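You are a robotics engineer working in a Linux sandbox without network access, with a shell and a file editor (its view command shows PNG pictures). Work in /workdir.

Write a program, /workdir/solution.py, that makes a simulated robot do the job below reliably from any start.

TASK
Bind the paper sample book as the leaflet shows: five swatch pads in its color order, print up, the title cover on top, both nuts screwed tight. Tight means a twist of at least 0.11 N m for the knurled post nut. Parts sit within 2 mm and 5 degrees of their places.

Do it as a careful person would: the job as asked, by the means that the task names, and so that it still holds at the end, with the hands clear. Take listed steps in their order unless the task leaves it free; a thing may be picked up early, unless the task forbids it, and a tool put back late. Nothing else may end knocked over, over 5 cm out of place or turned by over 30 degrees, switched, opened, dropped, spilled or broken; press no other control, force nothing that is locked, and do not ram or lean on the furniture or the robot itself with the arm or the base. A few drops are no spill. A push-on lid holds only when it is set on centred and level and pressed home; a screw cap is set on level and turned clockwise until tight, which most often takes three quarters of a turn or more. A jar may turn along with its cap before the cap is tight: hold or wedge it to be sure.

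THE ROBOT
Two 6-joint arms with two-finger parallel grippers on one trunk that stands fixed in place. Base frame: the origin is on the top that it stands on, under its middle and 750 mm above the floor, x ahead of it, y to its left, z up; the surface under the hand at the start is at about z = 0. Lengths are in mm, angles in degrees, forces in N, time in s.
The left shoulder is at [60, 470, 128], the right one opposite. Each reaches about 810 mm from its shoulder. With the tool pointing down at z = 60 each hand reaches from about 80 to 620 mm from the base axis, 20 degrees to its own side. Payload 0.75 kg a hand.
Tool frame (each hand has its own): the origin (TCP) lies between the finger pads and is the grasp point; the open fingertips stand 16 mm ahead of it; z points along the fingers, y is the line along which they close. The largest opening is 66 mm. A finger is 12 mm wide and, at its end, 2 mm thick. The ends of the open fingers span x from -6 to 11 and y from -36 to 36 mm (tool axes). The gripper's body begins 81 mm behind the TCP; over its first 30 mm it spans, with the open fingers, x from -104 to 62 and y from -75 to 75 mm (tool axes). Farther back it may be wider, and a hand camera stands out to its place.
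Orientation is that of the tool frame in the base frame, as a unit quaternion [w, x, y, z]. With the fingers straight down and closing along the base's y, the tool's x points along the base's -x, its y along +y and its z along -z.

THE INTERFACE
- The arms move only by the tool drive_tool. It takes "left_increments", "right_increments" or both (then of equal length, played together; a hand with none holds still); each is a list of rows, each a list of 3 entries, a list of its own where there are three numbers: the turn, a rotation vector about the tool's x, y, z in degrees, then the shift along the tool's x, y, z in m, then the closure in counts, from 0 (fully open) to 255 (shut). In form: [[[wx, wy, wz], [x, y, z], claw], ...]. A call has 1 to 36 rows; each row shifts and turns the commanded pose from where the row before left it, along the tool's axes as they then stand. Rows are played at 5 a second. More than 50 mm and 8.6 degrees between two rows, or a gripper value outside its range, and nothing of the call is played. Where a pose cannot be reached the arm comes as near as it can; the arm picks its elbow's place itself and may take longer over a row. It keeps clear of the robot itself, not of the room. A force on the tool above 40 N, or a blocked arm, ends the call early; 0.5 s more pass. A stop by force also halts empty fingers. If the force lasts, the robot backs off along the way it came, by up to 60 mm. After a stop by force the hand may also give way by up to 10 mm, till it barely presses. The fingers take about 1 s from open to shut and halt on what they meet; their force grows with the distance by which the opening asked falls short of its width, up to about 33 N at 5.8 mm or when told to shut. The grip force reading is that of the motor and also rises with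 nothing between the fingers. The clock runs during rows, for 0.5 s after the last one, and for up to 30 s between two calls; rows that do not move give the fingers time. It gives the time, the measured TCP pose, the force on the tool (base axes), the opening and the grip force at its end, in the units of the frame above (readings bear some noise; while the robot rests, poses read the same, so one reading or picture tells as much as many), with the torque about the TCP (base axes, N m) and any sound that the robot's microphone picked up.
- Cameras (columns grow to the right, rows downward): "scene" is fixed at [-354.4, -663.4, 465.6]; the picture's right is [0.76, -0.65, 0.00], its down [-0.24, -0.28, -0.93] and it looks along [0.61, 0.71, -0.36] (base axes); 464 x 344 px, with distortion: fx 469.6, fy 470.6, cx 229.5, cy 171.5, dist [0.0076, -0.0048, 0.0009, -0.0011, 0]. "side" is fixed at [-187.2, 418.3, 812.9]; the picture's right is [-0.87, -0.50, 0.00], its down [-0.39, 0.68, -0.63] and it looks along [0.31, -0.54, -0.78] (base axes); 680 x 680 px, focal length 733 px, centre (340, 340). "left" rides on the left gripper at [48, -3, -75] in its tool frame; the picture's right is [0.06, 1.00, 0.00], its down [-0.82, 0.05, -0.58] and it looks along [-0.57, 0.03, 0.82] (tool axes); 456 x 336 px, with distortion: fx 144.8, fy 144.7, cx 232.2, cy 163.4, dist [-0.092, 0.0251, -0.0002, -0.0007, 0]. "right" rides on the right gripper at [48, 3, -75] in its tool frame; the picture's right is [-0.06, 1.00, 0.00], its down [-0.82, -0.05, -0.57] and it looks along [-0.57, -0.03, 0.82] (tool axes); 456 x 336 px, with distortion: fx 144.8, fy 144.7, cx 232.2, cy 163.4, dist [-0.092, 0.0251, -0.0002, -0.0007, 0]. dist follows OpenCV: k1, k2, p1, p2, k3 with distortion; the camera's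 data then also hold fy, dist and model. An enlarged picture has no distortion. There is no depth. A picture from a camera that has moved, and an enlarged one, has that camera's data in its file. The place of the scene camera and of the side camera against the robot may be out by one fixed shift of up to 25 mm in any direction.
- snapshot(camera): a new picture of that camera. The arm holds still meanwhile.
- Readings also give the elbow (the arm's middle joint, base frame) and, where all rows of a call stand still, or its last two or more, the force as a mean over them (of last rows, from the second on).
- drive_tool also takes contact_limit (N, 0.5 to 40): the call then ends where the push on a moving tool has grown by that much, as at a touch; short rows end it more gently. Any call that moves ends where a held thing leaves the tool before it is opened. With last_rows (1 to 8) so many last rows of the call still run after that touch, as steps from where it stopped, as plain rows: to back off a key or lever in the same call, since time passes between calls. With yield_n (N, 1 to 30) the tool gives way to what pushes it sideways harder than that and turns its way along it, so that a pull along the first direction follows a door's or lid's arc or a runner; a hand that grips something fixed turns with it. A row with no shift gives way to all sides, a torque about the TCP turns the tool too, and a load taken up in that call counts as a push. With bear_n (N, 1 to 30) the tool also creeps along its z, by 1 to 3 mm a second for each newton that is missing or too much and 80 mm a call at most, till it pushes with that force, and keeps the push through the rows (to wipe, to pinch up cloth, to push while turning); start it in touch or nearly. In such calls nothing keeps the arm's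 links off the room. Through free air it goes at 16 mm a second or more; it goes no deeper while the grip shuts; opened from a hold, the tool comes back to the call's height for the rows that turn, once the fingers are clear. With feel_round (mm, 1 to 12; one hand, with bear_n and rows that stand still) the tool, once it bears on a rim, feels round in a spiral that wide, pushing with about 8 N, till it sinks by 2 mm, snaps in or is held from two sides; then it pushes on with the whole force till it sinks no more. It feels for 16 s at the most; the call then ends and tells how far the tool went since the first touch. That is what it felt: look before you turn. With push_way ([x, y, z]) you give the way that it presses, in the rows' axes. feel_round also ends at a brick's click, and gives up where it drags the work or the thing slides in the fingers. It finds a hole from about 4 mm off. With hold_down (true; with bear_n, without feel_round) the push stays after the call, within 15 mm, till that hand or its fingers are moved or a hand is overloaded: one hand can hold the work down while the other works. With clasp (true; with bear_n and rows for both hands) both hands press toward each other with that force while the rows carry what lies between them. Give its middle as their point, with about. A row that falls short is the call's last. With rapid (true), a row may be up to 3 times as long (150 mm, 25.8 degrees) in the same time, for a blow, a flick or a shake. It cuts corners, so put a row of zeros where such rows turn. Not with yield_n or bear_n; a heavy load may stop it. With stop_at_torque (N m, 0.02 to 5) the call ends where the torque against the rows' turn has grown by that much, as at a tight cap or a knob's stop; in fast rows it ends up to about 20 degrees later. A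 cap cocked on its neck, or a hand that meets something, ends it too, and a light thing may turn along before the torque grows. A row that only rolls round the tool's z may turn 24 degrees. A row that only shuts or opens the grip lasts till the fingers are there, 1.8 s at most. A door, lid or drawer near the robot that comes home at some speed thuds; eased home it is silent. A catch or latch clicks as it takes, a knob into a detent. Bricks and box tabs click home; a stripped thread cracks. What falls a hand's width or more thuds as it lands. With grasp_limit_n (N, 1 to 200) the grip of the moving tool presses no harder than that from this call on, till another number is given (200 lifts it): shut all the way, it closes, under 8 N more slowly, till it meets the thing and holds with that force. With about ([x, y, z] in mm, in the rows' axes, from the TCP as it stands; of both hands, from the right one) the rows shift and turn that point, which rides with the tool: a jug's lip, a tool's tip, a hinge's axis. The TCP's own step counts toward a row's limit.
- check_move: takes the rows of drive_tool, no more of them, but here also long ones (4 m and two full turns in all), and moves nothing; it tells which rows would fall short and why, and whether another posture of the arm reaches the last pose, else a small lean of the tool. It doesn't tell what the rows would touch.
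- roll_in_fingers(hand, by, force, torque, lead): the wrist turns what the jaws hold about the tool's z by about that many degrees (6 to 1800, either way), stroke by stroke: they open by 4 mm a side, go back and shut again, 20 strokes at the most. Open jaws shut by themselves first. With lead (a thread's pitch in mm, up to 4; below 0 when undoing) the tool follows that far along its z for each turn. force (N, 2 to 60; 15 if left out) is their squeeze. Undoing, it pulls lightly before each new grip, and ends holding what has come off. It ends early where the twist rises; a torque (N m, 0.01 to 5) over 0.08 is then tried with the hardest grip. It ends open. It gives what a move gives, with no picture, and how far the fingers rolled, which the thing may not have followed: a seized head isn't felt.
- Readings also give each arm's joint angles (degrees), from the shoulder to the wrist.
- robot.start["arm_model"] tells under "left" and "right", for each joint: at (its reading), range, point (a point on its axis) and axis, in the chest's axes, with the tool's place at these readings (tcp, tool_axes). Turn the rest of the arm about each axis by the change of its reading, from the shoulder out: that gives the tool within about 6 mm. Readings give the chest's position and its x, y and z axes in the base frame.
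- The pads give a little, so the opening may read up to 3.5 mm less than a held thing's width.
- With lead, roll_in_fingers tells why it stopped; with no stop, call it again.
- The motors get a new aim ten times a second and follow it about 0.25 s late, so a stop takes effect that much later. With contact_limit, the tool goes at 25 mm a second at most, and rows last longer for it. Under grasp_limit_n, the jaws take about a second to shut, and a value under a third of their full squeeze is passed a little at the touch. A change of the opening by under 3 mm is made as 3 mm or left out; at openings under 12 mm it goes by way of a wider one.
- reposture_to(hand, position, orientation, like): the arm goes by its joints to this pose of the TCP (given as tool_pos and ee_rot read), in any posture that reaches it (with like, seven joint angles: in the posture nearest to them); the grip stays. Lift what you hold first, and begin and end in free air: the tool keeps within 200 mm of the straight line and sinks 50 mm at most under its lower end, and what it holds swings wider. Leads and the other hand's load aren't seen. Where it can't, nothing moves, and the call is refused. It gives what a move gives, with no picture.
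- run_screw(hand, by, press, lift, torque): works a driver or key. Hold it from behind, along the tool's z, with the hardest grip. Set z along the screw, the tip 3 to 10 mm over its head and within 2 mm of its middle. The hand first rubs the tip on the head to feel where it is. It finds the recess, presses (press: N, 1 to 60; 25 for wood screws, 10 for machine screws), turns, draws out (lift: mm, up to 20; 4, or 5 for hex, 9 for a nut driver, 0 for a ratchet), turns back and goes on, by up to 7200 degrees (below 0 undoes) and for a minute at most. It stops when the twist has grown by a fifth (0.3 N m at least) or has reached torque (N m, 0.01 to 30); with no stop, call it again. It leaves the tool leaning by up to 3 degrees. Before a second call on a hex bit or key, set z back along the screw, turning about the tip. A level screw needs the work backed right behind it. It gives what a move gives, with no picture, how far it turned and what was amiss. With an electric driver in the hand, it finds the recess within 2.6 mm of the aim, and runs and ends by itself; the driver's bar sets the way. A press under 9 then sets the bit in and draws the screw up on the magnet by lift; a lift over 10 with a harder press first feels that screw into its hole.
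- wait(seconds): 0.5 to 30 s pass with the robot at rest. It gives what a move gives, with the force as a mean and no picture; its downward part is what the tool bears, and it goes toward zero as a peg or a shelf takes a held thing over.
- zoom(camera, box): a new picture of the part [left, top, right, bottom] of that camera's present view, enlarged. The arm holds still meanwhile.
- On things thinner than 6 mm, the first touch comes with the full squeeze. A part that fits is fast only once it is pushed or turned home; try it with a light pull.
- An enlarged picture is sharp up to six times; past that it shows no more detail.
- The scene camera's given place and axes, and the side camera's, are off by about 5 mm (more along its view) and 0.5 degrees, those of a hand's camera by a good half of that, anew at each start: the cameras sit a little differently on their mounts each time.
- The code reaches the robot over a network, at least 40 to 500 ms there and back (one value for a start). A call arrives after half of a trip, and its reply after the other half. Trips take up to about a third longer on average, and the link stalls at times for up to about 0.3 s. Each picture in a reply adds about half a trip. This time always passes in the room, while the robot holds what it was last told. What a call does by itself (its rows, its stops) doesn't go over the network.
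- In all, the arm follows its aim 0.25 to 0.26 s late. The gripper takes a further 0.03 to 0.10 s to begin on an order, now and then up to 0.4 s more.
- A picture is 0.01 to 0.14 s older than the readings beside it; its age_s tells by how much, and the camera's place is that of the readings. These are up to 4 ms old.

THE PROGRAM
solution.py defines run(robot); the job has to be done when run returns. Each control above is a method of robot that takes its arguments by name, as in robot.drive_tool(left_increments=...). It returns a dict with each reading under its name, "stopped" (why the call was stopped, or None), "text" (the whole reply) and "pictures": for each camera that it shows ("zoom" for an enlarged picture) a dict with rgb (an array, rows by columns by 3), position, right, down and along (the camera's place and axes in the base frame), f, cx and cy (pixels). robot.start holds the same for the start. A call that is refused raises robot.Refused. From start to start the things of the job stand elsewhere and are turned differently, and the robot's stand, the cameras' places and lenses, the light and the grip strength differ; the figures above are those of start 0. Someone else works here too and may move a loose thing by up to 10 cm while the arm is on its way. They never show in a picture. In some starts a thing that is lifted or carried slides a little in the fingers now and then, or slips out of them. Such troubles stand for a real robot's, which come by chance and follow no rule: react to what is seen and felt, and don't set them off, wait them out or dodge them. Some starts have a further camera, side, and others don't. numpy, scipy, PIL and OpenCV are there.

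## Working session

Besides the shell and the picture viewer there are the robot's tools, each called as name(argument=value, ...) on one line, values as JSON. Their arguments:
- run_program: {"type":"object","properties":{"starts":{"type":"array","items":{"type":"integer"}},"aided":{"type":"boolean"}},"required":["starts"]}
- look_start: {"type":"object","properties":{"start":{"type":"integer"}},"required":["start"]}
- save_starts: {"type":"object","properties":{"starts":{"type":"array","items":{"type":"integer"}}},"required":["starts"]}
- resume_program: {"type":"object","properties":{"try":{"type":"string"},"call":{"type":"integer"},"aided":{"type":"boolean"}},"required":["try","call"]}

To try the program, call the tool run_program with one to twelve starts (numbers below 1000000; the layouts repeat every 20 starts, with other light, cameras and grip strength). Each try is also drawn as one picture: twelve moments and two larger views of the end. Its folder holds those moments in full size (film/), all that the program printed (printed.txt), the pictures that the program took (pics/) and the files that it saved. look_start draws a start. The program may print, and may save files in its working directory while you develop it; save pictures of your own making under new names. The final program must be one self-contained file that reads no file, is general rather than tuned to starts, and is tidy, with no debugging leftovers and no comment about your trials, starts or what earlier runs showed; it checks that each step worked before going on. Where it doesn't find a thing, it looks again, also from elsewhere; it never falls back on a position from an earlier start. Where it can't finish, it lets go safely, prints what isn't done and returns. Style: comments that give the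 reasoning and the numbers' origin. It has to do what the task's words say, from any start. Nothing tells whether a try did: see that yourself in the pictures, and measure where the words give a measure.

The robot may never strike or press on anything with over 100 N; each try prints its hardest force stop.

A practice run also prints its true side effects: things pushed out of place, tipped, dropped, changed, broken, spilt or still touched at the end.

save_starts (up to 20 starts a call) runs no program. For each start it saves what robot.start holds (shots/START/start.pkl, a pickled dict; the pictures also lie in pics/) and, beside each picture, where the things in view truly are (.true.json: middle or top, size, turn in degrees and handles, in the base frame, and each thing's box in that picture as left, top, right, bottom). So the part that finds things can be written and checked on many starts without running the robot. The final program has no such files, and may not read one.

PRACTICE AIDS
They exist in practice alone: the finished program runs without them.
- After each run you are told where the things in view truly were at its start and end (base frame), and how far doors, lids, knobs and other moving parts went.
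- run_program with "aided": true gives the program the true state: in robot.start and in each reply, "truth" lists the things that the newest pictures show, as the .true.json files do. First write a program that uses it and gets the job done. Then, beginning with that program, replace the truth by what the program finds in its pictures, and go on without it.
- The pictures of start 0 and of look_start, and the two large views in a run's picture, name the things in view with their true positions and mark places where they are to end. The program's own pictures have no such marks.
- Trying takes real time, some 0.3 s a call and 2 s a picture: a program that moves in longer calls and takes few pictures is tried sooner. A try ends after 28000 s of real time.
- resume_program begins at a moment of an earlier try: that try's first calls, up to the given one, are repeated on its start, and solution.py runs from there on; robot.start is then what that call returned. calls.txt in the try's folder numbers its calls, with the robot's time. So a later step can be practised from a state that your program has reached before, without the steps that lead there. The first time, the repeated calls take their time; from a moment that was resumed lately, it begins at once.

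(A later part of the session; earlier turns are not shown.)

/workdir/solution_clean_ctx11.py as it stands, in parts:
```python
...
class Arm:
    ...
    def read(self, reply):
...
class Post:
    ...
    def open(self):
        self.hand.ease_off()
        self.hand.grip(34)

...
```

View /workdir/runs/062_start911/film.png

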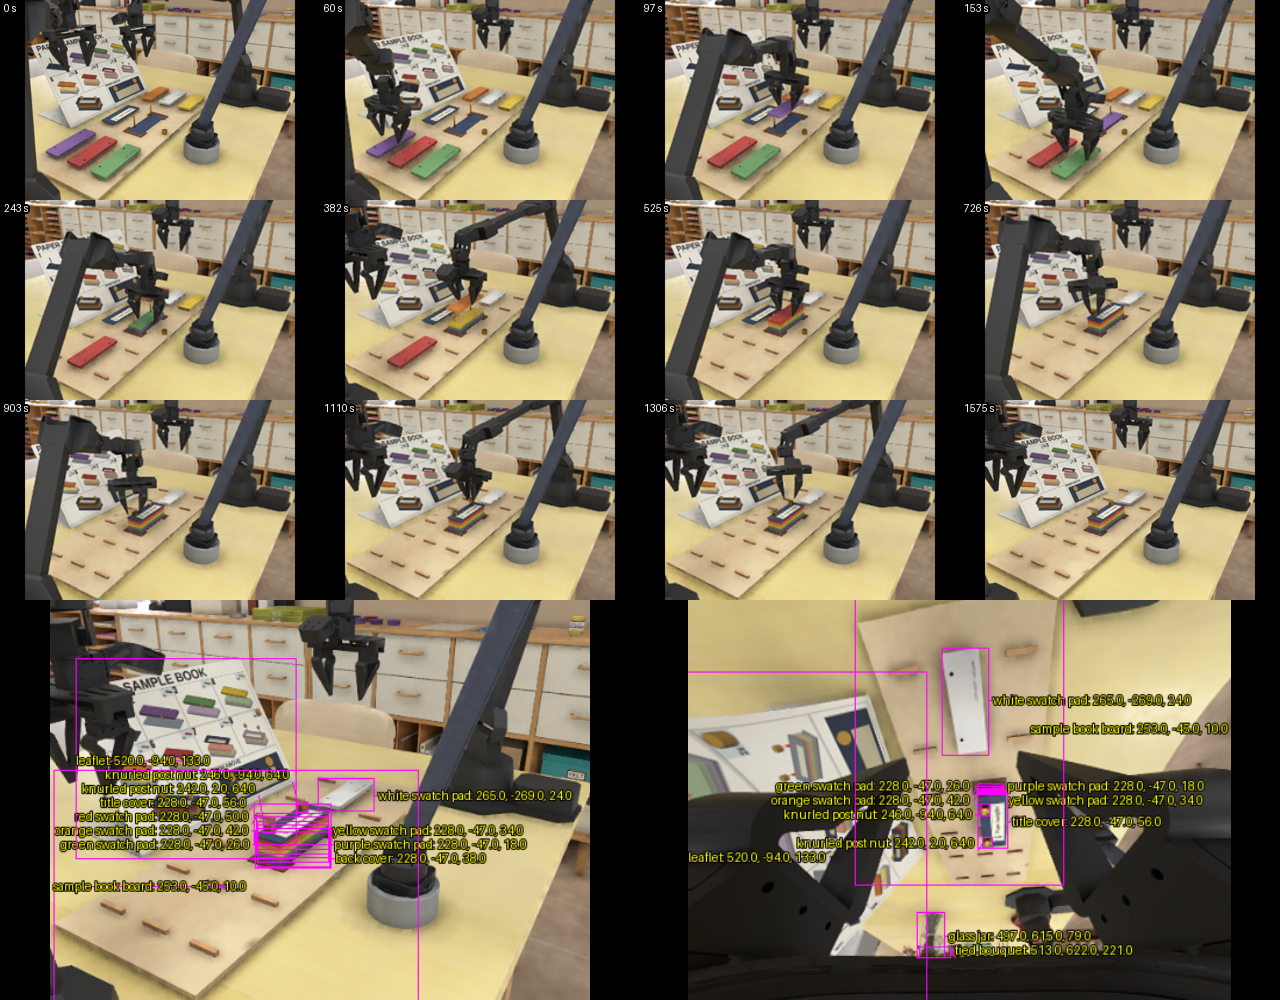

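View /workdir/runs/062_start908/film.png

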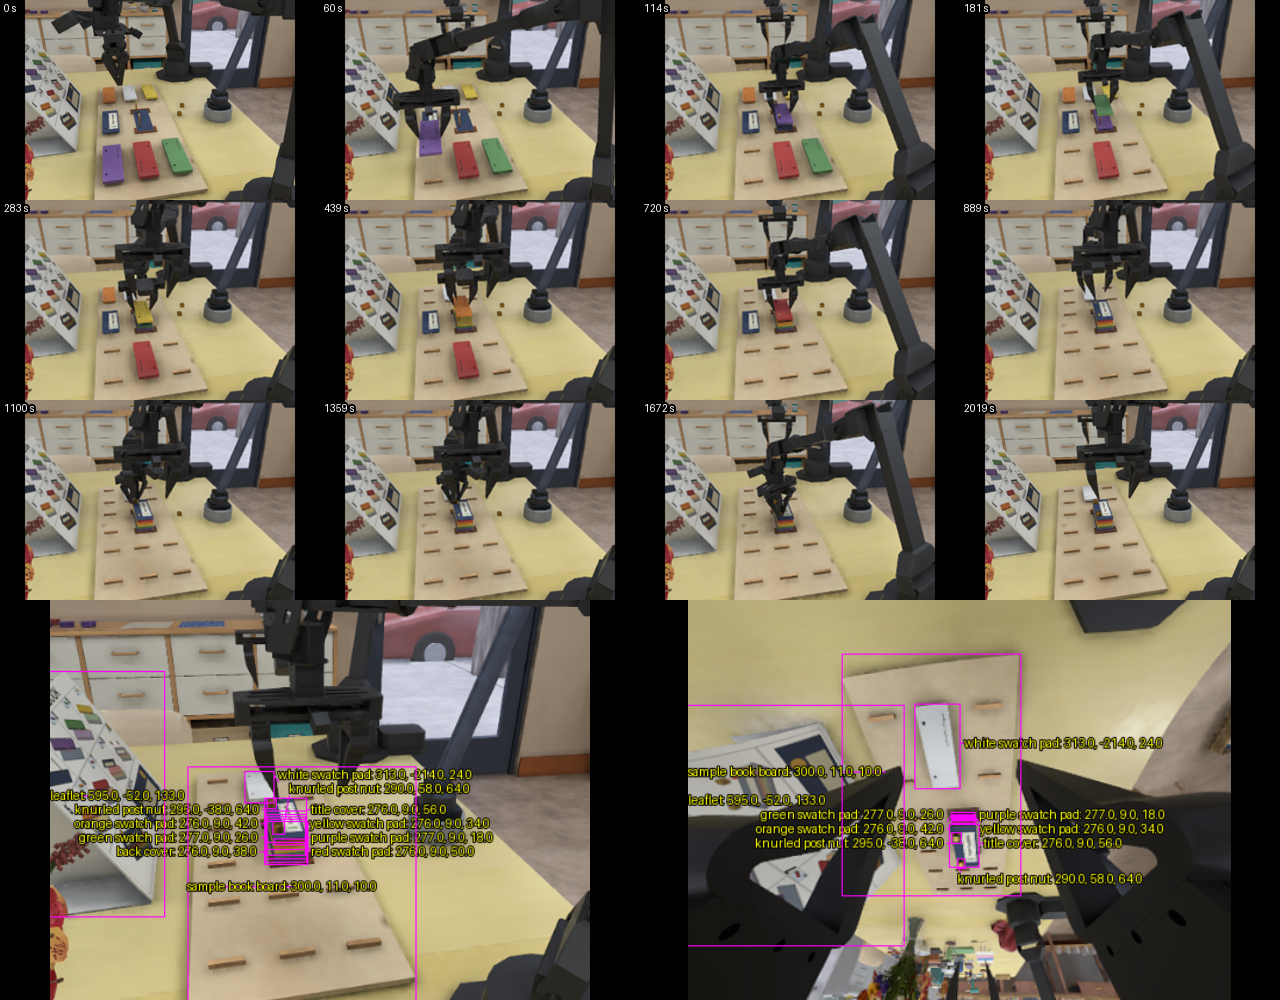

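```bash
cd /workdir && ls runs/062_start911/film && python3 - <<'E'
import cv2,glob,numpy as np
fs=sorted(glob.glob('runs/062_start911/film/*'))
ims=[cv2.imread(f,0) for f in fs if f.endswith(('png','jpg'))]
print([i.shape for i in ims][:2])
a=ims[0]
h,w=a.shape
# near corner of the board and its right edge
for name,(x0,y0,x1,y1) in dict(edge=(0.27,0.84,0.42,0.97),far=(0.60,0.45,0.72,0.56)).items():
    out=[]
    for f,b in zip(fs,ims):
        if b.shape!=a.shape: continue
        A=a[int(y0*h):int(y1*h),int(x0*w):int(x1*w)].astype(np.float32);B=b[int(y0*h):int(y1*h),int(x0*w):int(x1*w)].astype(np.float32)
        W=np.eye(2,3,dtype=np.float32)
        try: c,W=cv2.findTransformECC(A,B,W,cv2.MOTION_TRANSLATION)
        except Exception: c=0
        out.append((round(float(W[0,2]),1),round(float(W[1,2]),1),round(c,2)))
    print(name,out)
E
head -5 runs/062_start911/calls.txt; ls runs/062_start911/pics | wc -l
```

```text
00_0s.png
01_60s.png
02_97s.png
03_153s.png
04_243s.png
05_382s.png
06_525s.png
07_726s.png
08_903s.png
09_1110s.png
10_1306s.png
11_1575s.png
[(400, 640), (400, 640)]
edge [(0.0, 0.0, 1.0), (-0.1, -0.5, 0.97), (0.2, -0.6, 0.95), (0.6, -0.8, 0.94), (1.1, -1.0, 0.55), (0.8, -1.1, 0.57), (1.9, -1.6, 0.54), (1.7, -1.6, 0.52), (1.9, -3.2, 0.54), (2.5, -4.7, 0.59), (2.4, -4.6, 0.56), (2.2, -4.1, 0.55)]
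far [(-0.0, 0.0, 1.0), (0.2, -0.4, 0.98), (0.2, -0.4, 0.98), (0.2, -0.5, 0.98), (0.2, -0.4, 0.98), (0.2, -0.1, 0.94), (0.2, -0.4, 0.92), (0.3, -0.3, 0.93), (0.2, -0.4, 0.92), (0.1, -0.2, 0.94), (0.1, -0.2, 0.94), (-0.0, -0.1, 0.93)]
1 4.5 s drive_tool
2 8.9 s drive_tool
3 10.1 s wait
4 10.1 s zoom
5 10.8 s zoom
282
```

```bash
cd /workdir && cat src/e_book.py
```

```text
# ---------------------------------------------------------------- the book

class Book:
    """The back cover and what lies on it. Its frame is the back cover's, like that of a part."""

    SLACK = [5, 5, 3, 2, 2, 3]      # so far it may seem to move from one look to the next
    PLAY = 3.5                      # 1.5 mm in its nest, and 2 mm for the measuring

    def __init__(self):
        self.parts, self.sighting, self.is_lost = [], None, False
        self.measured = {}      # for each hand: the pose as that hand finds it, and the hand's bend there
        self.measured_by = None

    @property
    def height(self):
        return sum(part.thickness for part in self.parts)

    def find(self, view, bare=NEST, guess=None):
        """The book's pose in a picture, or None; bare: the outlines to go by while nothing lies on it."""
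        if not self.parts:
            return find_back_cover(view, bare)
        top = self.parts[-1]
        fits = find_slabs(view, top.colour, top.body, level(BACK_TOP + self.height))
        if guess is not None:
            fits.append(best_fit(view, top.body, guess @ level(self.height), self.SLACK))
        best = max(fits, key=lambda fit: fit.quality, default=None)
        P('    find', [(round(fit.share, 2), round(fit.quality)) for fit in fits])  #DEV
        if best is None or best.share < 0.45:
            return None
        T = best.T @ level(-self.height)
        return max((T, T @ HALF_TURN), key=lambda T: T[:3, 0] @ self.sighting[:3, 0])

    def expect(self, view, *hints):
        """The same in a picture that ought to show it."""
        T = self.find(view, *hints)
        if T is None:
            self.is_lost = True
            raise Trouble("the book is not where it was seen")
        return T

    def start_from(self, sighting):
        self.sighting, self.measured, self.measured_by, self.is_lost = flat(sighting, BACK_TOP), {}, None, False

    def as_seen_by(self, hand):
        return self.measured[hand][0] if hand in self.measured else self.sighting

    def pose_for(self, hand):
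        """The same, for work at the book: the hand takes up the bend that it has there."""
        if hand in self.measured:
            hand.bend = self.measured[hand][1].copy()
        return self.as_seen_by(hand)

    def grasp(self, hand):
        """The tool's pose in a part's frame: across its middle, the camera toward the arm's own side.

        The fingertips reach 8 mm down: to the underside of a pad, and 3 mm short of the board for the
        thin cover. The fingers' middle is 2.5 mm off the TCP."""
        toward_arm = self.sighting[:3, 0] @ (hand.shoulder - self.sighting[:3, 3]) > 0
        return pose((0, 0, FINGERTIP - 8), (0, 0, 0 if toward_arm else 180)) @ pose((-2.5, 0, 0), (180, 0, 0))

    def grasps(self, hand, along=0):
        """The same either way round, and so far along the part."""
        return [pose((along, 0, 0), (0, 0, turn)) @ self.grasp(hand) for turn in (0, 180)]

    def is_under(self, T):
        return np.all(np.abs(apply(inverse(self.sighting), T[:3, 3])[:2]) < np.add(COVER[:2], 15))

    def room(self, hand, tool):
        """How far the open fingers stay from the stack and its posts at that tool pose, their last 10 mm aside."""
        edges = [np.linspace(finger.corners[0], corner, 15)[3:]
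                 for finger in fingers(hand.OPENING) for corner in finger.corners[2:]]
        points = apply(inverse(self.as_seen_by(hand)) @ tool, np.vstack(edges))
        boxes = [(hole, (6, 6, POST_HEIGHT)) for hole in HOLES] + [(0, (COVER[0] / 2, COVER[1] / 2, self.height))]
        return min((np.abs(points - middle) - half).max(axis=1).min() for middle, half in boxes)

    def has_on_posts(self, hand, part, T):
        """Whether a part at that pose is threaded; the play in its holes lets it hang by 12 degrees."""
        mouths = apply(inverse(self.as_seen_by(hand)) @ T, HOLES - [0, 0, part.thickness])
        return lean(T) < 13.5 and np.abs(mouths - HOLES)[:, :2].max() < 6 and mouths[:, 2].max() < POST_HEIGHT - 3

    def has_slid_with(self, hand, T):
        """Whether the posts stand out of a part that lies off its place: then the whole book has moved."""
        depth = self.as_seen_by(hand)[2, 3] + POST_HEIGHT + 2 - T[2, 3]
        return (self.is_under(T) and lean(T) < hand.ASKEW and depth > 4
                and all(search_tip(hand, T @ pose(hole + [0, 0, depth]))[1] > 0.45 for hole in HOLES))

    def look_at(self, hand, extra=0):
        """Brings the empty hand to where it will hold the next part over the posts, and looks down."""
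        for extra in (extra,) if hand in self.measured else (35, extra):
            hand.travel(hand.within_reach(self.pose_for(hand) @ level(POST_HEIGHT + 17 + extra) @ self.grasp(hand)))
            view = hand.look(tag='stack')
            if hand not in self.measured:
                T = hand.levelled(self.expect(view))
                self.measured[hand] = T, hand.bend.copy()
                self.sighting = flat(T, BACK_TOP)       # only from so near do the posts tell which way round it lies
        return view

    def post_ends(self, hand, view):
        """The book's frame raised to the posts' tips, as its top shows it."""
        # A single pad is hard to tell from the back cover's rim round it, but it leaves the nest in view.
        outlines, height = (self.parts[-1].body, self.height) if len(self.parts) > 1 else (NEST, 0)
        fit = best_fit(view, outlines, self.pose_for(hand) @ level(height), self.SLACK)
        P('  top', fit.share)  #DEV
        if fit.share < 0.5:
            raise Trouble("the top of the book does not look as it should")
        return hand.levelled(fit.T) @ pose((0, 0, POST_HEIGHT - height))

    def measure(self, hand, view):
        """Finds the book's pose anew: height and lean from its top, place and heading from the posts' tips."""
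        ends = self.post_ends(hand, view)
        tips = np.array([hole + find_tip(hand, ends @ pose(hole)) for hole in HOLES])
        # The tips are 96 mm apart; that tells how far along their lines of sight they lie.
        camera = apply(inverse(ends), view.camera[:3, 3])
        tips = camera + (tips - camera) * 96 / np.linalg.norm(tips[0] - tips[1])
        x, y, _ = tips[0] - tips[1]
        change = pose(tips.mean(axis=0), (0, 0, np.degrees(np.arctan2(y, x)))) @ pose(-HOLES.mean(axis=0))
        P('  book', difference(change, np.eye(4)), hand.bend[3:5])  #DEV
        if np.abs(difference(change, np.eye(4))).max() < 3:     # else a gleam was taken for a tip
            ends = ends @ change
        self.measured[hand], self.measured_by = (ends @ pose((0, 0, -POST_HEIGHT)), hand.bend.copy()), hand

    def tip_through_hole(self, hand, part, held, T):
        """How far the near post truly is from where pose T has it; the load bends the wrist by 0.7 mm or so."""
        hole = max(HOLES, key=lambda hole: apply(held, hole)[0])
        view = hand.look_closely(apply(hand.at @ held, hole), 'through')
        for depth in (0, part.thickness):       # only what shows through both ends of the hole counts
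            view.hide_all_but(apply(hand.at @ held, circle(HOLE_RADIUS - 0.35, hole - [0, 0, depth])))
        tip = T @ pose(hole + [0, 0, POST_HEIGHT])
        shift, score = search(view, POST_END, tip, 16)
        off = tip[:3, :3] @ view.on_plane(view.project(tip[:3, 3]) + shift, tip)
        P('  through', score, off)  #DEV
        return off if score > 0.1 else np.zeros(3)

    def thread(self, hand, part, held):
        """Sets a held part on both posts. Returns its pose in the fingers."""
        hand.rise()
        T, mouths = self.pose_for(hand), HOLES - [0, 0, part.thickness]
        on_tips = pose((0, 0, POST_HEIGHT + part.thickness))
        hand.travel(raised(T @ on_tips @ inverse(held), 25))
        for _ in range(3):
            held = hand.holding(part, held)
            # The chamfer takes a hole that is up to 1.4 mm off.
            hand.hover(T @ on_tips @ inverse(held), 4, apply(held, mouths), 1.0)
            held = hand.holding(part, held)
            T = pose(self.tip_through_hole(hand, part, held, T)) @ T
            angle = hand.hover(T @ on_tips @ inverse(held), 4, apply(held, mouths), 0.45)
            hand.sink(angle, 6)
            held = hand.holding(part, held)
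            depths = POST_HEIGHT - apply(inverse(T) @ hand.at @ held, mouths)[:, 2]
            P('  sunk', depths, difference(inverse(T) @ hand.at @ held, on_tips))  #DEV
            if depths.min() > 2.0:
                self.measured[hand] = T, hand.bend.copy()
                return held
            hand.move(raised(hand.at, 20))
            if abs(held[0, 2]) > 0.15:          # the posts have pivoted it in the fingers; it needs a new grip
                break
        raise Trouble("the holes of the %s missed the posts" % part.name)

    def lower(self, hand, part, held):
        """Brings a threaded part down and lets go.

        The holes' rims can catch where the thread ends, and a hard push then wedges the part; so it goes
        in steps of 7 mm, which push with about 5 N, and is shaken on the way."""
        hand.taken_at = None        # from here on the posts keep it
        place, stalls, against = self.pose_for(hand) @ level(self.height + part.thickness), 0, np.zeros(3)
        while stalls < 5:
            goal = place @ inverse(held)
            gap = (hand.at - goal)[2, 3]
            if gap < 0.5 or (gap < 2 and stalls):
                break
            hand.shake_toward(pose(against) @ raised(goal, gap - 7), 1 + 0.4 * min(stalls, 3) * against.any())
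            P('    step', gap, difference(hand.at, goal), hand.force)  #DEV
            if (hand.at - goal)[2, 3] < gap - 2:
                against = np.zeros(3)
                continue
            # A blocked arm also pushes outward, which keeps the rim on its ledge; the next step leans against that.
            stalls, against = stalls + 1, np.clip(against - (hand.at - goal)[:3, 3], -4, 4) * [1, 1, 0]
            held = hand.holding(part, held)
            if abs(held[1, 2]) > 0.17:          # it has begun to roll out of the fingers
                break
        hand.release()

    def seat(self, hand, part):
        """Checks that a part lies flat on the one below; one that hangs on the posts is taken and lowered again."""
        place = level(self.height + part.thickness)
        for _ in range(5):
            view = self.look_at(hand)
            T = self.pose_for(hand)
            fits = [Fit(view, part.body, T @ raised(place, gap), [2, 2, 10, 4, 4, 1])
                    for gap in np.arange(0, POST_HEIGHT - self.height, 10)]
            fit = max(fits, key=lambda fit: fit.share)
            off = apply(inverse(T @ place) @ fit.T, HOLES) - HOLES
            P('  seat', fit.share, off.ravel(), difference(fit.T, T @ place)[3:])  #DEV
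            # The first pad's edge blurs with the back cover's.
            if fit.share > 0.75 and np.all((off > -5) & (off < [5, 5, 2 if self.parts else 7])):
                self.parts.append(part)
                self.measured_by = None
                return self.measure(hand, view)
            T, _ = hand.locate(part, flat(fit.T, T[2, 3] + POST_HEIGHT), self.grasps(hand))
            if not self.has_on_posts(hand, part, T):
                if not self.has_slid_with(hand, T):
                    raise Trouble("the %s is not on the posts" % part.name)
                self.slide(hand, part, T, self.height + part.thickness)
                continue
            hand.sink(hand.hover(T @ raised(self.grasp(hand), 2), 14, HOLES * [1, 0, 0], 1.5))
            held = inverse(hand.at) @ T
            hand.shut_on(part.name, part.size[1], hand.PAD_FORCE)
            hand.taken_at = None
            self.lower(hand, part, hand.holding(part, held))
        raise Trouble("the %s hangs on the posts" % part.name)

    def keep_in_nest(self, hand):
        """A mishap can push the book onto its nest's rim, where it would spin under the nuts; it is slid back."""
        top = self.parts[-1] if self.parts else Part("back cover", "navy", COVER)

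        def off(nest):
            P('  nest', (apply(T, HOLES) - apply(nest, HOLES)).ravel(), lean(T))  #DEV
            return np.abs(apply(T, HOLES) - apply(nest, HOLES))[:, :2].max()

        for creep in (2.5, 0, 0, 0):
            nest = self.pose_for(hand)
            T = self.expect(self.look_at(hand, 35), top.body, nest)
            if off(nest) < self.PLAY + creep or off(self.find_nest(hand, top, T)) < self.PLAY:
                return
            self.slide(hand, top, T @ level(self.height), self.height)
        raise Trouble("the book does not go back into its nest")

    def find_nest(self, hand, top, T):
        """The loose board creeps under the work, so the nest is measured anew against the book, which is at pose T."""
        nest = self.pose_for(hand)
        hand.travel(hand.at @ pose((75, 0, 0)))     # from straight above the stack hides it
        view = hand.look(tag='nest')
        stack = best_fit(view, top.body, T @ level(self.height), self.SLACK)
        view.hide(apply(stack.T, slab(np.add(COVER, (2, 2, self.height)))))
        fit = best_fit(view, NEST, nest, [7, 7, 3, 0.5, 0.5, 0.5])
        P('  find nest', stack.share, fit.share, (fit.T - nest)[:3, 3], (stack.T - T)[:3, 3])  #DEV
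        if min(stack.share, fit.share) > 0.6:
            self.measured[hand] = pose((fit.T - nest + T - stack.T)[:3, 3] * [1, 1, 0]) @ nest, hand.bend.copy()
        return self.as_seen_by(hand)

    def slide(self, hand, top, T, height):
        """Grips the book low down and takes it to the nest; its top part is at pose T, and at that height in it."""
        goal, self.measured_by = self.as_seen_by(hand) @ level(height), None
        lift = min(16 - height, 0) if height else 5     # the fingertips stay off the board
        held = hand.seize(top, T, [raised(grasp, lift) for grasp in self.grasps(hand)], (PAD[1] + COVER[1]) / 2)
        hand.taken_at = None
        hand.move(raised(goal @ inverse(held), 4), step=8)
        for above, width in (0, 2.5), (-4, 2.5), (-4, 1):       # the nest leaves less play than the arm errs by
            hand.shake_toward(raised(goal @ inverse(held), above), width)
        hand.let_go()


def search_tip(hand, tip):
    """How far a post's tip lies from that pose, in its level plane; and how plain it is (0.6 to 0.8 as a rule)."""
    view = hand.look_closely(tip[:3, 3], 'post')
    shift, score = search(view, POST_END, tip, 50)
    P('    tip', score, shift)  #DEV
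    return view.on_plane(view.project(tip[:3, 3]) + shift, tip), score


def find_tip(hand, tip):
    off, score = search_tip(hand, tip)
    return off * (score > 0.35)
```

```bash
cd /workdir && cmp solution.py solution_clean_ctx11.py; grep -n -i -E "trial|earlier|debug|todo|truth|open\(|pickle|tag=|\bstarts?\b.*[0-9]{2,}" solution.py; python3 - <<'E'
import ast,re,collections
s=open('solution.py').read();t=ast.parse(s)
names=collections.Counter(re.findall(r'[A-Za-z_]\w*',s))
for n in ast.walk(t):
    if isinstance(n,(ast.FunctionDef,ast.ClassDef)) and names[n.name]<2: print('unused def',n.name)
    if isinstance(n,ast.Name) and isinstance(n.ctx,ast.Store) and names[n.id]<2: print('unused name',n.id,n.lineno)
    if isinstance(n,ast.FunctionDef):
        loads={m.id for m in ast.walk(n) if isinstance(m,ast.Name) and isinstance(m.ctx,ast.Load)}
        st={m.id for m in ast.walk(n) if isinstance(m,ast.Name) and isinstance(m.ctx,ast.Store)}|{a.arg for a in n.args.args}
        u=st-loads-{'_','self'}
        if u: print(n.name,u)
E
```

```text
766:    fit = Fit(view, NUT_OVER_BOOK, start, [3, 3, 5, 3, 3, 0.01], (12,) + Fit.NARROW)
1440:    def open(self):
1447:        self.open()
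1501:                self.open()
share_on_edges {'normals'}
```

run_program(starts=[901,902,904,905,906,909,912,915,918,1023,1036,1047])

```text
start 901: the program ran to its end; ended at 1835 s after 1004 calls; force stops 0; side effects: none; picture: runs/063_start901/film.png
truly, at the start (base frame, mm): purple swatch pad middle [372.0, 240.0, 24.0], turned -87.0 degrees; green swatch pad middle [202.0, 231.0, 24.0], turned -87.0 degrees; yellow swatch pad middle [228.0, -219.0, 24.0], turned -87.0 degrees; orange swatch pad middle [398.0, -209.0, 24.0], turned 93.0 degrees; red swatch pad middle [287.0, 236.0, 24.0], turned 93.0 degrees; title cover middle [385.0, 16.0, 21.0], turned -87.0 degrees; knurled post nut middle [138.0, 66.0, 7.0], turned 7.0 degrees; knurled post nut middle [187.0, 7.0, 19.0], turned 41.0 degrees; back cover middle [275.0, 10.0, 38.0], turned -87.0 degrees; sample book board middle [300.0, 11.0, 10.0], turned -87.0 degrees; white swatch pad middle [313.0, -214.0, 24.0], turned -87.0 degrees; leaflet middle [606.0, 36.0, 133.0], turned -79.0 degrees
truly, at the end (base frame, mm): purple swatch pad middle [276.0, 9.0, 18.0], turned -87.0 degrees; green swatch pad middle [276.0, 9.0, 26.0], turned -87.0 degrees; yellow swatch pad middle [276.0, 9.0, 34.0], turned -87.0 degrees; orange swatch pad middle [276.0, 9.0, 42.0], turned -87.0 degrees; red swatch pad middle [276.0, 9.0, 50.0], turned -87.0 degrees; title cover middle [276.0, 9.0, 56.0], turned -87.0 degrees; knurled post nut middle [294.0, -39.0, 64.0], turned 95.0 degrees; knurled post nut middle [290.0, 57.0, 64.0], turned -145.0 degrees; white swatch pad middle [314.0, -214.0, 24.0], turned -87.0 degrees; back cover middle [276.0, 8.0, 38.0], turned -87.0 degrees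; sample book board middle [301.0, 11.0, 10.0], turned -87.0 degrees; leaflet middle [606.0, 36.0, 133.0], turned -79.0 degrees
The leaflet's order, from the bottom up: purple, green, yellow, orange, red
A step has to be done again: the nut has moved
A nut is screwed down with at least 0.15 N m.
A nut is screwed down with at least 0.20 N m.
The book is bound.

start 902: the program ran to its end; ended at 1595 s after 879 calls; force stops 0; side effects: none; picture: runs/063_start902/film.png
truly, at the start (base frame, mm): purple swatch pad middle [372.0, 240.0, 24.0], turned -87.0 degrees; green swatch pad middle [202.0, 231.0, 24.0], turned -87.0 degrees; yellow swatch pad middle [228.0, -219.0, 24.0], turned -87.0 degrees; orange swatch pad middle [398.0, -209.0, 24.0], turned 93.0 degrees; red swatch pad middle [287.0, 236.0, 24.0], turned 93.0 degrees; title cover middle [385.0, 16.0, 21.0], turned -87.0 degrees; knurled post nut middle [146.0, -15.0, 7.0], turned -21.0 degrees; knurled post nut middle [134.0, -68.0, 7.0], turned 114.0 degrees; white swatch pad middle [313.0, -214.0, 24.0], turned -87.0 degrees; back cover middle [275.0, 10.0, 38.0], turned -87.0 degrees; sample book board middle [300.0, 11.0, 10.0], turned -87.0 degrees; leaflet middle [585.0, -26.0, 133.0], turned -83.0 degrees
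truly, at the end (base frame, mm): purple swatch pad middle [276.0, 10.0, 18.0], turned -87.0 degrees; green swatch pad middle [276.0, 10.0, 26.0], turned -87.0 degrees; yellow swatch pad middle [276.0, 10.0, 34.0], turned -87.0 degrees; orange swatch pad middle [276.0, 10.0, 42.0], turned -87.0 degrees; red swatch pad middle [276.0, 11.0, 50.0], turned -87.0 degrees; title cover middle [276.0, 10.0, 56.0], turned -87.0 degrees; knurled post nut middle [289.0, 59.0, 64.0], turned -120.0 degrees; knurled post nut middle [294.0, -37.0, 64.0], turned -166.0 degrees; white swatch pad middle [313.0, -214.0, 24.0], turned -87.0 degrees; back cover middle [276.0, 10.0, 38.0], turned -87.0 degrees; sample book board middle [301.0, 11.0, 10.0], turned -87.0 degrees; leaflet middle [585.0, -26.0, 133.0], turned -83.0 degrees
The leaflet's order, from the bottom up: purple, green, yellow, orange, red
A step has to be done again: the left arm was stopped: stopped in row 8 (left hand): the held thing left the tool; the commanded pose is now the measured one
A nut is screwed down with at least 0.18 N m.
A nut is screwed down with at least 0.14 N m.
The book is bound.

start 904: the program ran to its end; ended at 1661 s after 807 calls; force stops 0; side effects: none; picture: runs/063_start904/film.png
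truly, at the start (base frame, mm): purple swatch pad middle [372.0, 240.0, 24.0], turned -87.0 degrees; green swatch pad middle [202.0, 231.0, 24.0], turned -87.0 degrees; yellow swatch pad middle [228.0, -219.0, 24.0], turned -87.0 degrees; orange swatch pad middle [398.0, -209.0, 24.0], turned 93.0 degrees; red swatch pad middle [287.0, 236.0, 24.0], turned 93.0 degrees; title cover middle [385.0, 16.0, 21.0], turned -87.0 degrees; knurled post nut middle [159.0, -105.0, 7.0], turned -148.0 degrees; knurled post nut middle [186.0, -57.0, 19.0], turned -168.0 degrees; white swatch pad middle [313.0, -214.0, 24.0], turned -87.0 degrees; back cover middle [275.0, 10.0, 38.0], turned -87.0 degrees; sample book board middle [300.0, 11.0, 10.0], turned -87.0 degrees; leaflet middle [572.0, -8.0, 133.0], turned -88.0 degrees
truly, at the end (base frame, mm): purple swatch pad middle [276.0, 9.0, 18.0], turned -88.0 degrees; green swatch pad middle [276.0, 9.0, 26.0], turned -87.0 degrees; yellow swatch pad middle [276.0, 9.0, 34.0], turned -88.0 degrees; orange swatch pad middle [275.0, 9.0, 42.0], turned -87.0 degrees; red swatch pad middle [275.0, 9.0, 50.0], turned -87.0 degrees; title cover middle [276.0, 9.0, 56.0], turned -88.0 degrees; knurled post nut middle [294.0, -38.0, 64.0], turned -53.0 degrees; knurled post nut middle [289.0, 57.0, 64.0], turned 31.0 degrees; white swatch pad middle [313.0, -214.0, 24.0], turned -87.0 degrees; back cover middle [275.0, 9.0, 38.0], turned -87.0 degrees; sample book board middle [300.0, 11.0, 10.0], turned -87.0 degrees; leaflet middle [572.0, -8.0, 133.0], turned -88.0 degrees
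The leaflet's order, from the bottom up: purple, green, yellow, orange, red
A nut is screwed down with at least 0.15 N m.
A nut is screwed down with at least 0.21 N m.
The book is bound.

start 905: the program ran to its end; ended at 1933 s after 975 calls; force stops 0; side effects: none; picture: runs/063_start905/film.png
truly, at the start (base frame, mm): purple swatch pad middle [322.0, 190.0, 24.0], turned -87.0 degrees; green swatch pad middle [152.0, 181.0, 24.0], turned -87.0 degrees; yellow swatch pad middle [178.0, -269.0, 24.0], turned -87.0 degrees; orange swatch pad middle [348.0, -259.0, 24.0], turned 93.0 degrees; red swatch pad middle [237.0, 186.0, 24.0], turned 93.0 degrees; title cover middle [335.0, -34.0, 21.0], turned -87.0 degrees; knurled post nut middle [58.0, -139.0, 7.0], turned 139.0 degrees; knurled post nut middle [133.0, -164.0, 19.0], turned -37.0 degrees; white swatch pad middle [263.0, -264.0, 24.0], turned -87.0 degrees; back cover middle [225.0, -40.0, 38.0], turned -87.0 degrees; sample book board middle [250.0, -39.0, 10.0], turned -87.0 degrees; leaflet middle [518.0, 11.0, 133.0], turned -90.0 degrees
truly, at the end (base frame, mm): purple swatch pad middle [225.0, -39.0, 18.0], turned -87.0 degrees; green swatch pad middle [225.0, -39.0, 26.0], turned -87.0 degrees; yellow swatch pad middle [225.0, -39.0, 34.0], turned -87.0 degrees; orange swatch pad middle [225.0, -39.0, 42.0], turned -88.0 degrees; red swatch pad middle [225.0, -39.0, 50.0], turned -87.0 degrees; title cover middle [225.0, -39.0, 56.0], turned -87.0 degrees; knurled post nut middle [243.0, -86.0, 64.0], turned -136.0 degrees; knurled post nut middle [239.0, 10.0, 64.0], turned 56.0 degrees; white swatch pad middle [263.0, -263.0, 24.0], turned -87.0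 degrees; back cover middle [225.0, -39.0, 38.0], turned -87.0 degrees; sample book board middle [250.0, -38.0, 10.0], turned -87.0 degrees; leaflet middle [518.0, 11.0, 133.0], turned -90.0 degrees; tied bouquet middle [513.0, 622.0, 221.0], turned -90.0 degrees; glass jar middle [497.0, 615.0, 79.0], turned -90.0 degrees
The leaflet's order, from the bottom up: purple, green, yellow, orange, red
A step has to be done again: the holes of the orange pad missed the posts
A nut is screwed down with at least 0.15 N m.
A nut is screwed down with at least 0.14 N m.
The book is bound.

start 906: the program ran to its end; ended at 1867 s after 1012 calls; force stops 0; side effects: none; picture: runs/063_start906/film.png
truly, at the start (base frame, mm): purple swatch pad middle [322.0, 190.0, 24.0], turned -87.0 degrees; green swatch pad middle [152.0, 181.0, 24.0], turned -87.0 degrees; yellow swatch pad middle [178.0, -269.0, 24.0], turned -87.0 degrees; orange swatch pad middle [348.0, -259.0, 24.0], turned 93.0 degrees; red swatch pad middle [237.0, 186.0, 24.0], turned 93.0 degrees; title cover middle [335.0, -34.0, 21.0], turned -87.0 degrees; knurled post nut middle [109.0, -140.0, 9.0], turned -102.0 degrees; knurled post nut middle [103.0, -80.0, 7.0], turned -18.0 degrees; white swatch pad middle [263.0, -264.0, 24.0], turned -87.0 degrees; sample book board middle [250.0, -39.0, 10.0], turned -87.0 degrees; back cover middle [225.0, -40.0, 38.0], turned -87.0 degrees; leaflet middle [538.0, 66.0, 133.0], turned -86.0 degrees
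truly, at the end (base frame, mm): purple swatch pad middle [226.0, -40.0, 18.0], turned -87.0 degrees; green swatch pad middle [226.0, -41.0, 26.0], turned -87.0 degrees; yellow swatch pad middle [226.0, -40.0, 34.0], turned -87.0 degrees; orange swatch pad middle [226.0, -40.0, 42.0], turned -87.0 degrees; red swatch pad middle [226.0, -41.0, 50.0], turned -87.0 degrees; title cover middle [226.0, -40.0, 56.0], turned -87.0 degrees; knurled post nut middle [245.0, -87.0, 64.0], turned -115.0 degrees; knurled post nut middle [240.0, 9.0, 64.0], turned -111.0 degrees; white swatch pad middle [263.0, -264.0, 24.0], turned -87.0 degrees; back cover middle [226.0, -40.0, 38.0], turned -87.0 degrees; sample book board middle [250.0, -39.0, 10.0], turned -87.0 degrees; leaflet middle [538.0, 66.0, 133.0], turned -86.0 degrees; tied bouquet middle [513.0, 622.0, 221.0], turned -90.0 degrees; glass jar middle [497.0, 615.0, 79.0], turned -90.0 degrees
The leaflet's order, from the bottom up: purple, green, yellow, orange, red
A nut is screwed down with at least 0.15 N m.
A nut is screwed down with at least 0.15 N m.
The book is bound.

start 909: the program ran to its end; ended at 1999 s after 1048 calls; force stops 0; side effects: none; picture: runs/063_start909/film.png
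truly, at the start (base frame, mm): purple swatch pad middle [372.0, 240.0, 24.0], turned -87.0 degrees; green swatch pad middle [202.0, 231.0, 24.0], turned -87.0 degrees; yellow swatch pad middle [228.0, -219.0, 24.0], turned -87.0 degrees; orange swatch pad middle [398.0, -209.0, 24.0], turned 93.0 degrees; red swatch pad middle [287.0, 236.0, 24.0], turned 93.0 degrees; title cover middle [385.0, 16.0, 21.0], turned -87.0 degrees; knurled post nut middle [134.0, -82.0, 7.0], turned -8.0 degrees; knurled post nut middle [174.0, 1.0, 19.0], turned 177.0 degrees; white swatch pad middle [313.0, -214.0, 24.0], turned -87.0 degrees; back cover middle [275.0, 10.0, 38.0], turned -87.0 degrees; sample book board middle [300.0, 11.0, 10.0], turned -87.0 degrees; leaflet middle [565.0, 89.0, 133.0], turned -89.0 degrees
truly, at the end (base frame, mm): purple swatch pad middle [276.0, 9.0, 18.0], turned -87.0 degrees; green swatch pad middle [276.0, 9.0, 26.0], turned -87.0 degrees; yellow swatch pad middle [276.0, 9.0, 34.0], turned -87.0 degrees; orange swatch pad middle [276.0, 10.0, 42.0], turned -87.0 degrees; red swatch pad middle [276.0, 9.0, 50.0], turned -87.0 degrees; title cover middle [276.0, 9.0, 56.0], turned -87.0 degrees; knurled post nut middle [294.0, -38.0, 64.0], turned 73.0 degrees; knurled post nut middle [289.0, 58.0, 64.0], turned 76.0 degrees; white swatch pad middle [313.0, -214.0, 24.0], turned -87.0 degrees; back cover middle [276.0, 9.0, 38.0], turned -87.0 degrees; sample book board middle [300.0, 11.0, 10.0], turned -87.0 degrees; leaflet middle [565.0, 89.0, 133.0], turned -89.0 degrees
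The leaflet's order, from the bottom up: purple, green, yellow, orange, red
A step has to be done again: the right arm was stopped: stopped in row 9 (right hand): the held thing left the tool; the commanded pose is now the measured one
A step has to be done again: the right arm was stopped: stopped in row 8 (right hand): the held thing left the tool; the commanded pose is now the measured one
A nut is screwed down with at least 0.15 N m.
A nut is screwed down with at least 0.14 N m.
The book is bound.

start 912: the program ran to its end; ended at 2155 s after 1045 calls; force stops 0; side effects: none; picture: runs/063_start912/film.png
truly, at the start (base frame, mm): purple swatch pad middle [372.0, 240.0, 24.0], turned -87.0 degrees; green swatch pad middle [202.0, 231.0, 24.0], turned -87.0 degrees; yellow swatch pad middle [228.0, -219.0, 24.0], turned -87.0 degrees; orange swatch pad middle [398.0, -209.0, 24.0], turned 93.0 degrees; red swatch pad middle [287.0, 236.0, 24.0], turned 93.0 degrees; title cover middle [385.0, 16.0, 21.0], turned -87.0 degrees; knurled post nut middle [171.0, 22.0, 19.0], turned -84.0 degrees; knurled post nut middle [155.0, -41.0, 9.0], turned 92.0 degrees; back cover middle [275.0, 10.0, 38.0], turned -87.0 degrees; sample book board middle [300.0, 11.0, 10.0], turned -87.0 degrees; white swatch pad middle [313.0, -214.0, 24.0], turned -87.0 degrees; leaflet middle [577.0, 38.0, 133.0], turned -83.0 degrees
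truly, at the end (base frame, mm): purple swatch pad middle [276.0, 8.0, 18.0], turned -87.0 degrees; green swatch pad middle [276.0, 8.0, 26.0], turned -87.0 degrees; yellow swatch pad middle [276.0, 9.0, 34.0], turned -87.0 degrees; orange swatch pad middle [276.0, 9.0, 42.0], turned -87.0 degrees; red swatch pad middle [276.0, 9.0, 50.0], turned -87.0 degrees; title cover middle [276.0, 9.0, 56.0], turned -87.0 degrees; knurled post nut middle [294.0, -39.0, 64.0], turned -6.0 degrees; knurled post nut middle [290.0, 57.0, 64.0], turned -136.0 degrees; white swatch pad middle [313.0, -214.0, 24.0], turned -87.0 degrees; back cover middle [276.0, 8.0, 38.0], turned -87.0 degrees; sample book board middle [301.0, 10.0, 10.0], turned -87.0 degrees; leaflet middle [577.0, 38.0, 133.0], turned -83.0 degrees
The leaflet's order, from the bottom up: purple, green, yellow, orange, red
A nut is screwed down with at least 0.17 N m.
A step has to be done again: no nut is where one was seen
A nut is screwed down with at least 0.16 N m.
The book is bound.

start 915: the program ran to its end; ended at 1630 s after 883 calls; force stops 0; side effects: none; picture: runs/063_start915/film.png
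truly, at the start (base frame, mm): purple swatch pad middle [322.0, 190.0, 24.0], turned -87.0 degrees; green swatch pad middle [152.0, 181.0, 24.0], turned -87.0 degrees; yellow swatch pad middle [178.0, -269.0, 24.0], turned -87.0 degrees; orange swatch pad middle [348.0, -259.0, 24.0], turned 93.0 degrees; red swatch pad middle [237.0, 186.0, 24.0], turned 93.0 degrees; title cover middle [335.0, -34.0, 21.0], turned -87.0 degrees; knurled post nut middle [108.0, -162.0, 7.0], turned 45.0 degrees; knurled post nut middle [89.0, -40.0, 7.0], turned -19.0 degrees; sample book board middle [250.0, -39.0, 10.0], turned -87.0 degrees; back cover middle [225.0, -40.0, 38.0], turned -87.0 degrees; white swatch pad middle [263.0, -264.0, 24.0], turned -87.0 degrees; leaflet middle [553.0, -56.0, 133.0], turned -96.0 degrees
truly, at the end (base frame, mm): purple swatch pad middle [229.0, -46.0, 18.0], turned -87.0 degrees; green swatch pad middle [228.0, -46.0, 26.0], turned -87.0 degrees; yellow swatch pad middle [229.0, -46.0, 34.0], turned -87.0 degrees; orange swatch pad middle [228.0, -46.0, 42.0], turned -87.0 degrees; red swatch pad middle [228.0, -46.0, 50.0], turned -87.0 degrees; title cover middle [228.0, -46.0, 56.0], turned -87.0 degrees; knurled post nut middle [247.0, -93.0, 64.0], turned 132.0 degrees; knurled post nut middle [242.0, 3.0, 64.0], turned -114.0 degrees; white swatch pad middle [265.0, -269.0, 24.0], turned -87.0 degrees; back cover middle [229.0, -46.0, 38.0], turned -87.0 degrees; sample book board middle [253.0, -45.0, 10.0], turned -87.0 degrees; leaflet middle [553.0, -56.0, 133.0], turned -96.0 degrees; tied bouquet middle [513.0, 622.0, 221.0], turned -90.0 degrees; glass jar middle [497.0, 615.0, 79.0], turned -90.0 degrees
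The leaflet's order, from the bottom up: purple, green, yellow, orange, red
A nut is screwed down with at least 0.14 N m.
A nut is screwed down with at least 0.14 N m.
The book is bound.

start 918: the program ran to its end; ended at 1576 s after 769 calls; force stops 0; side effects: none; picture: runs/063_start918/film.png
truly, at the start (base frame, mm): purple swatch pad middle [322.0, 190.0, 24.0], turned -87.0 degrees; green swatch pad middle [152.0, 181.0, 24.0], turned -87.0 degrees; yellow swatch pad middle [178.0, -269.0, 24.0], turned -87.0 degrees; orange swatch pad middle [348.0, -259.0, 24.0], turned 93.0 degrees; red swatch pad middle [237.0, 186.0, 24.0], turned 93.0 degrees; title cover middle [335.0, -34.0, 21.0], turned -87.0 degrees; knurled post nut middle [148.0, -156.0, 19.0], turned 141.0 degrees; knurled post nut middle [85.0, -65.0, 7.0], turned 96.0 degrees; white swatch pad middle [263.0, -264.0, 24.0], turned -87.0 degrees; leaflet middle [542.0, -71.0, 133.0], turned -85.0 degrees; sample book board middle [250.0, -39.0, 10.0], turned -87.0 degrees; back cover middle [225.0, -40.0, 38.0], turned -87.0 degrees
truly, at the end (base frame, mm): purple swatch pad middle [225.0, -40.0, 18.0], turned -87.0 degrees; green swatch pad middle [225.0, -40.0, 26.0], turned -87.0 degrees; yellow swatch pad middle [225.0, -40.0, 34.0], turned -87.0 degrees; orange swatch pad middle [225.0, -40.0, 42.0], turned -87.0 degrees; red swatch pad middle [226.0, -40.0, 50.0], turned -87.0 degrees; title cover middle [225.0, -40.0, 56.0], turned -87.0 degrees; knurled post nut middle [244.0, -87.0, 64.0], turned -136.0 degrees; knurled post nut middle [239.0, 9.0, 64.0], turned 16.0 degrees; white swatch pad middle [263.0, -264.0, 24.0], turned -87.0 degrees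; back cover middle [225.0, -40.0, 38.0], turned -87.0 degrees; sample book board middle [250.0, -39.0, 10.0], turned -87.0 degrees; leaflet middle [542.0, -71.0, 133.0], turned -85.0 degrees; tied bouquet middle [513.0, 622.0, 221.0], turned -90.0 degrees; glass jar middle [497.0, 615.0, 79.0], turned -90.0 degrees
The leaflet's order, from the bottom up: purple, green, yellow, orange, red
A nut is screwed down with at least 0.14 N m.
A nut is screwed down with at least 0.14 N m.
The book is bound.

start 1023: the program ran to its end; ended at 1678 s after 886 calls; force stops 0; side effects: none; picture: runs/063_start1023/film.png
truly, at the start (base frame, mm): purple swatch pad middle [322.0, 240.0, 24.0], turned -87.0 degrees; green swatch pad middle [152.0, 231.0, 24.0], turned -87.0 degrees; yellow swatch pad middle [178.0, -219.0, 24.0], turned -87.0 degrees; orange swatch pad middle [348.0, -209.0, 24.0], turned 93.0 degrees; red swatch pad middle [237.0, 236.0, 24.0], turned 93.0 degrees; title cover middle [335.0, 16.0, 21.0], turned -87.0 degrees; knurled post nut middle [137.0, 15.0, 19.0], turned 62.0 degrees; knurled post nut middle [99.0, -87.0, 7.0], turned 170.0 degrees; sample book board middle [250.0, 11.0, 10.0], turned -87.0 degrees; back cover middle [225.0, 10.0, 38.0], turned -87.0 degrees; leaflet middle [545.0, 53.0, 133.0], turned -81.0 degrees; white swatch pad middle [263.0, -214.0, 24.0], turned -87.0 degrees; tied bouquet middle [513.0, 672.0, 221.0], turned -90.0 degrees
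truly, at the end (base frame, mm): purple swatch pad middle [226.0, 9.0, 18.0], turned -87.0 degrees; green swatch pad middle [226.0, 8.0, 26.0], turned -87.0 degrees; yellow swatch pad middle [226.0, 8.0, 34.0], turned -87.0 degrees; orange swatch pad middle [226.0, 8.0, 42.0], turned -87.0 degrees; red swatch pad middle [226.0, 9.0, 50.0], turned -88.0 degrees; title cover middle [226.0, 9.0, 56.0], turned -88.0 degrees; knurled post nut middle [240.0, 57.0, 64.0], turned -76.0 degrees; knurled post nut middle [244.0, -39.0, 64.0], turned -138.0 degrees; white swatch pad middle [263.0, -215.0, 24.0], turned -87.0 degrees; back cover middle [226.0, 8.0, 38.0], turned -87.0 degrees; sample book board middle [251.0, 10.0, 10.0], turned -87.0 degrees; leaflet middle [545.0, 53.0, 133.0], turned -81.0 degrees
The leaflet's order, from the bottom up: purple, green, yellow, orange, red
A nut is screwed down with at least 0.21 N m.
A step has to be done again: the nut has moved
A nut is screwed down with at least 0.17 N m.
The book is bound.

start 1036: the program ran to its end; ended at 1877 s after 986 calls; force stops 0; side effects: none; picture: runs/063_start1036/film.png
truly, at the start (base frame, mm): purple swatch pad middle [322.0, 190.0, 24.0], turned -87.0 degrees; green swatch pad middle [152.0, 181.0, 24.0], turned -87.0 degrees; yellow swatch pad middle [178.0, -269.0, 24.0], turned -87.0 degrees; orange swatch pad middle [348.0, -259.0, 24.0], turned 93.0 degrees; red swatch pad middle [237.0, 186.0, 24.0], turned 93.0 degrees; title cover middle [335.0, -34.0, 21.0], turned -87.0 degrees; knurled post nut middle [86.0, -61.0, 7.0], turned -136.0 degrees; knurled post nut middle [112.0, -157.0, 9.0], turned 100.0 degrees; leaflet middle [532.0, 89.0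, 133.0], turned -87.0 degrees; sample book board middle [250.0, -39.0, 10.0], turned -87.0 degrees; back cover middle [225.0, -40.0, 38.0], turned -87.0 degrees; white swatch pad middle [263.0, -264.0, 24.0], turned -87.0 degrees
truly, at the end (base frame, mm): purple swatch pad middle [228.0, -42.0, 18.0], turned -87.0 degrees; green swatch pad middle [228.0, -42.0, 26.0], turned -87.0 degrees; yellow swatch pad middle [228.0, -42.0, 34.0], turned -87.0 degrees; orange swatch pad middle [228.0, -42.0, 42.0], turned -87.0 degrees; red swatch pad middle [228.0, -42.0, 50.0], turned -87.0 degrees; title cover middle [228.0, -42.0, 56.0], turned -87.0 degrees; knurled post nut middle [241.0, 7.0, 64.0], turned 131.0 degrees; knurled post nut middle [247.0, -89.0, 64.0], turned 113.0 degrees; white swatch pad middle [264.0, -266.0, 24.0], turned -87.0 degrees; back cover middle [228.0, -42.0, 38.0], turned -87.0 degrees; sample book board middle [252.0, -42.0, 10.0], turned -87.0 degrees; leaflet middle [532.0, 89.0, 133.0], turned -87.0 degrees; tied bouquet middle [513.0, 622.0, 221.0], turned -90.0 degrees; glass jar middle [497.0, 615.0, 79.0], turned -90.0 degrees
The leaflet's order, from the bottom up: purple, green, yellow, orange, red
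A step has to be done again: the holes of the red pad missed the posts
A nut is screwed down with at least 0.14 N m.
A nut is screwed down with at least 0.19 N m.
The book is bound.

start 1047: the program ran to its end; ended at 2177 s after 1100 calls; force stops 0; side effects: none; picture: runs/063_start1047/film.png
truly, at the start (base frame, mm): purple swatch pad middle [372.0, 190.0, 24.0], turned -87.0 degrees; green swatch pad middle [202.0, 181.0, 24.0], turned -87.0 degrees; yellow swatch pad middle [228.0, -269.0, 24.0], turned -87.0 degrees; orange swatch pad middle [398.0, -259.0, 24.0], turned 93.0 degrees; red swatch pad middle [287.0, 186.0, 24.0], turned 93.0 degrees; title cover middle [385.0, -34.0, 21.0], turned -87.0 degrees; knurled post nut middle [185.0, -80.0, 19.0], turned -72.0 degrees; knurled post nut middle [140.0, -57.0, 7.0], turned -12.0 degrees; back cover middle [275.0, -40.0, 38.0], turned -87.0 degrees; sample book board middle [300.0, -39.0, 10.0], turned -87.0 degrees; white swatch pad middle [313.0, -264.0, 24.0], turned -87.0 degrees; leaflet middle [585.0, -95.0, 133.0], turned -82.0 degrees
truly, at the end (base frame, mm): purple swatch pad middle [276.0, -41.0, 18.0], turned -87.0 degrees; green swatch pad middle [276.0, -41.0, 26.0], turned -87.0 degrees; yellow swatch pad middle [276.0, -41.0, 34.0], turned -87.0 degrees; orange swatch pad middle [276.0, -41.0, 42.0], turned -87.0 degrees; red swatch pad middle [276.0, -41.0, 50.0], turned -87.0 degrees; title cover middle [276.0, -41.0, 56.0], turned -87.0 degrees; knurled post nut middle [295.0, -89.0, 64.0], turned 9.0 degrees; knurled post nut middle [290.0, 7.0, 64.0], turned -126.0 degrees; white swatch pad middle [314.0, -265.0, 24.0], turned -87.0 degrees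; back cover middle [276.0, -41.0, 38.0], turned -87.0 degrees; sample book board middle [301.0, -40.0, 10.0], turned -87.0 degrees; leaflet middle [585.0, -95.0, 133.0], turned -82.0 degrees
The leaflet's order, from the bottom up: purple, green, yellow, orange, red
A step has to be done again: the left arm was stopped: stopped in row 8 (left hand): the held thing left the tool; the commanded pose is now the measured one
A step has to be done again: the right arm was stopped: stopped in row 6 (right hand): the held thing left the tool; the commanded pose is now the measured one
A nut is screwed down with at least 0.14 N m.
A nut is screwed down with at least 0.16 N m.
The book is bound.
```

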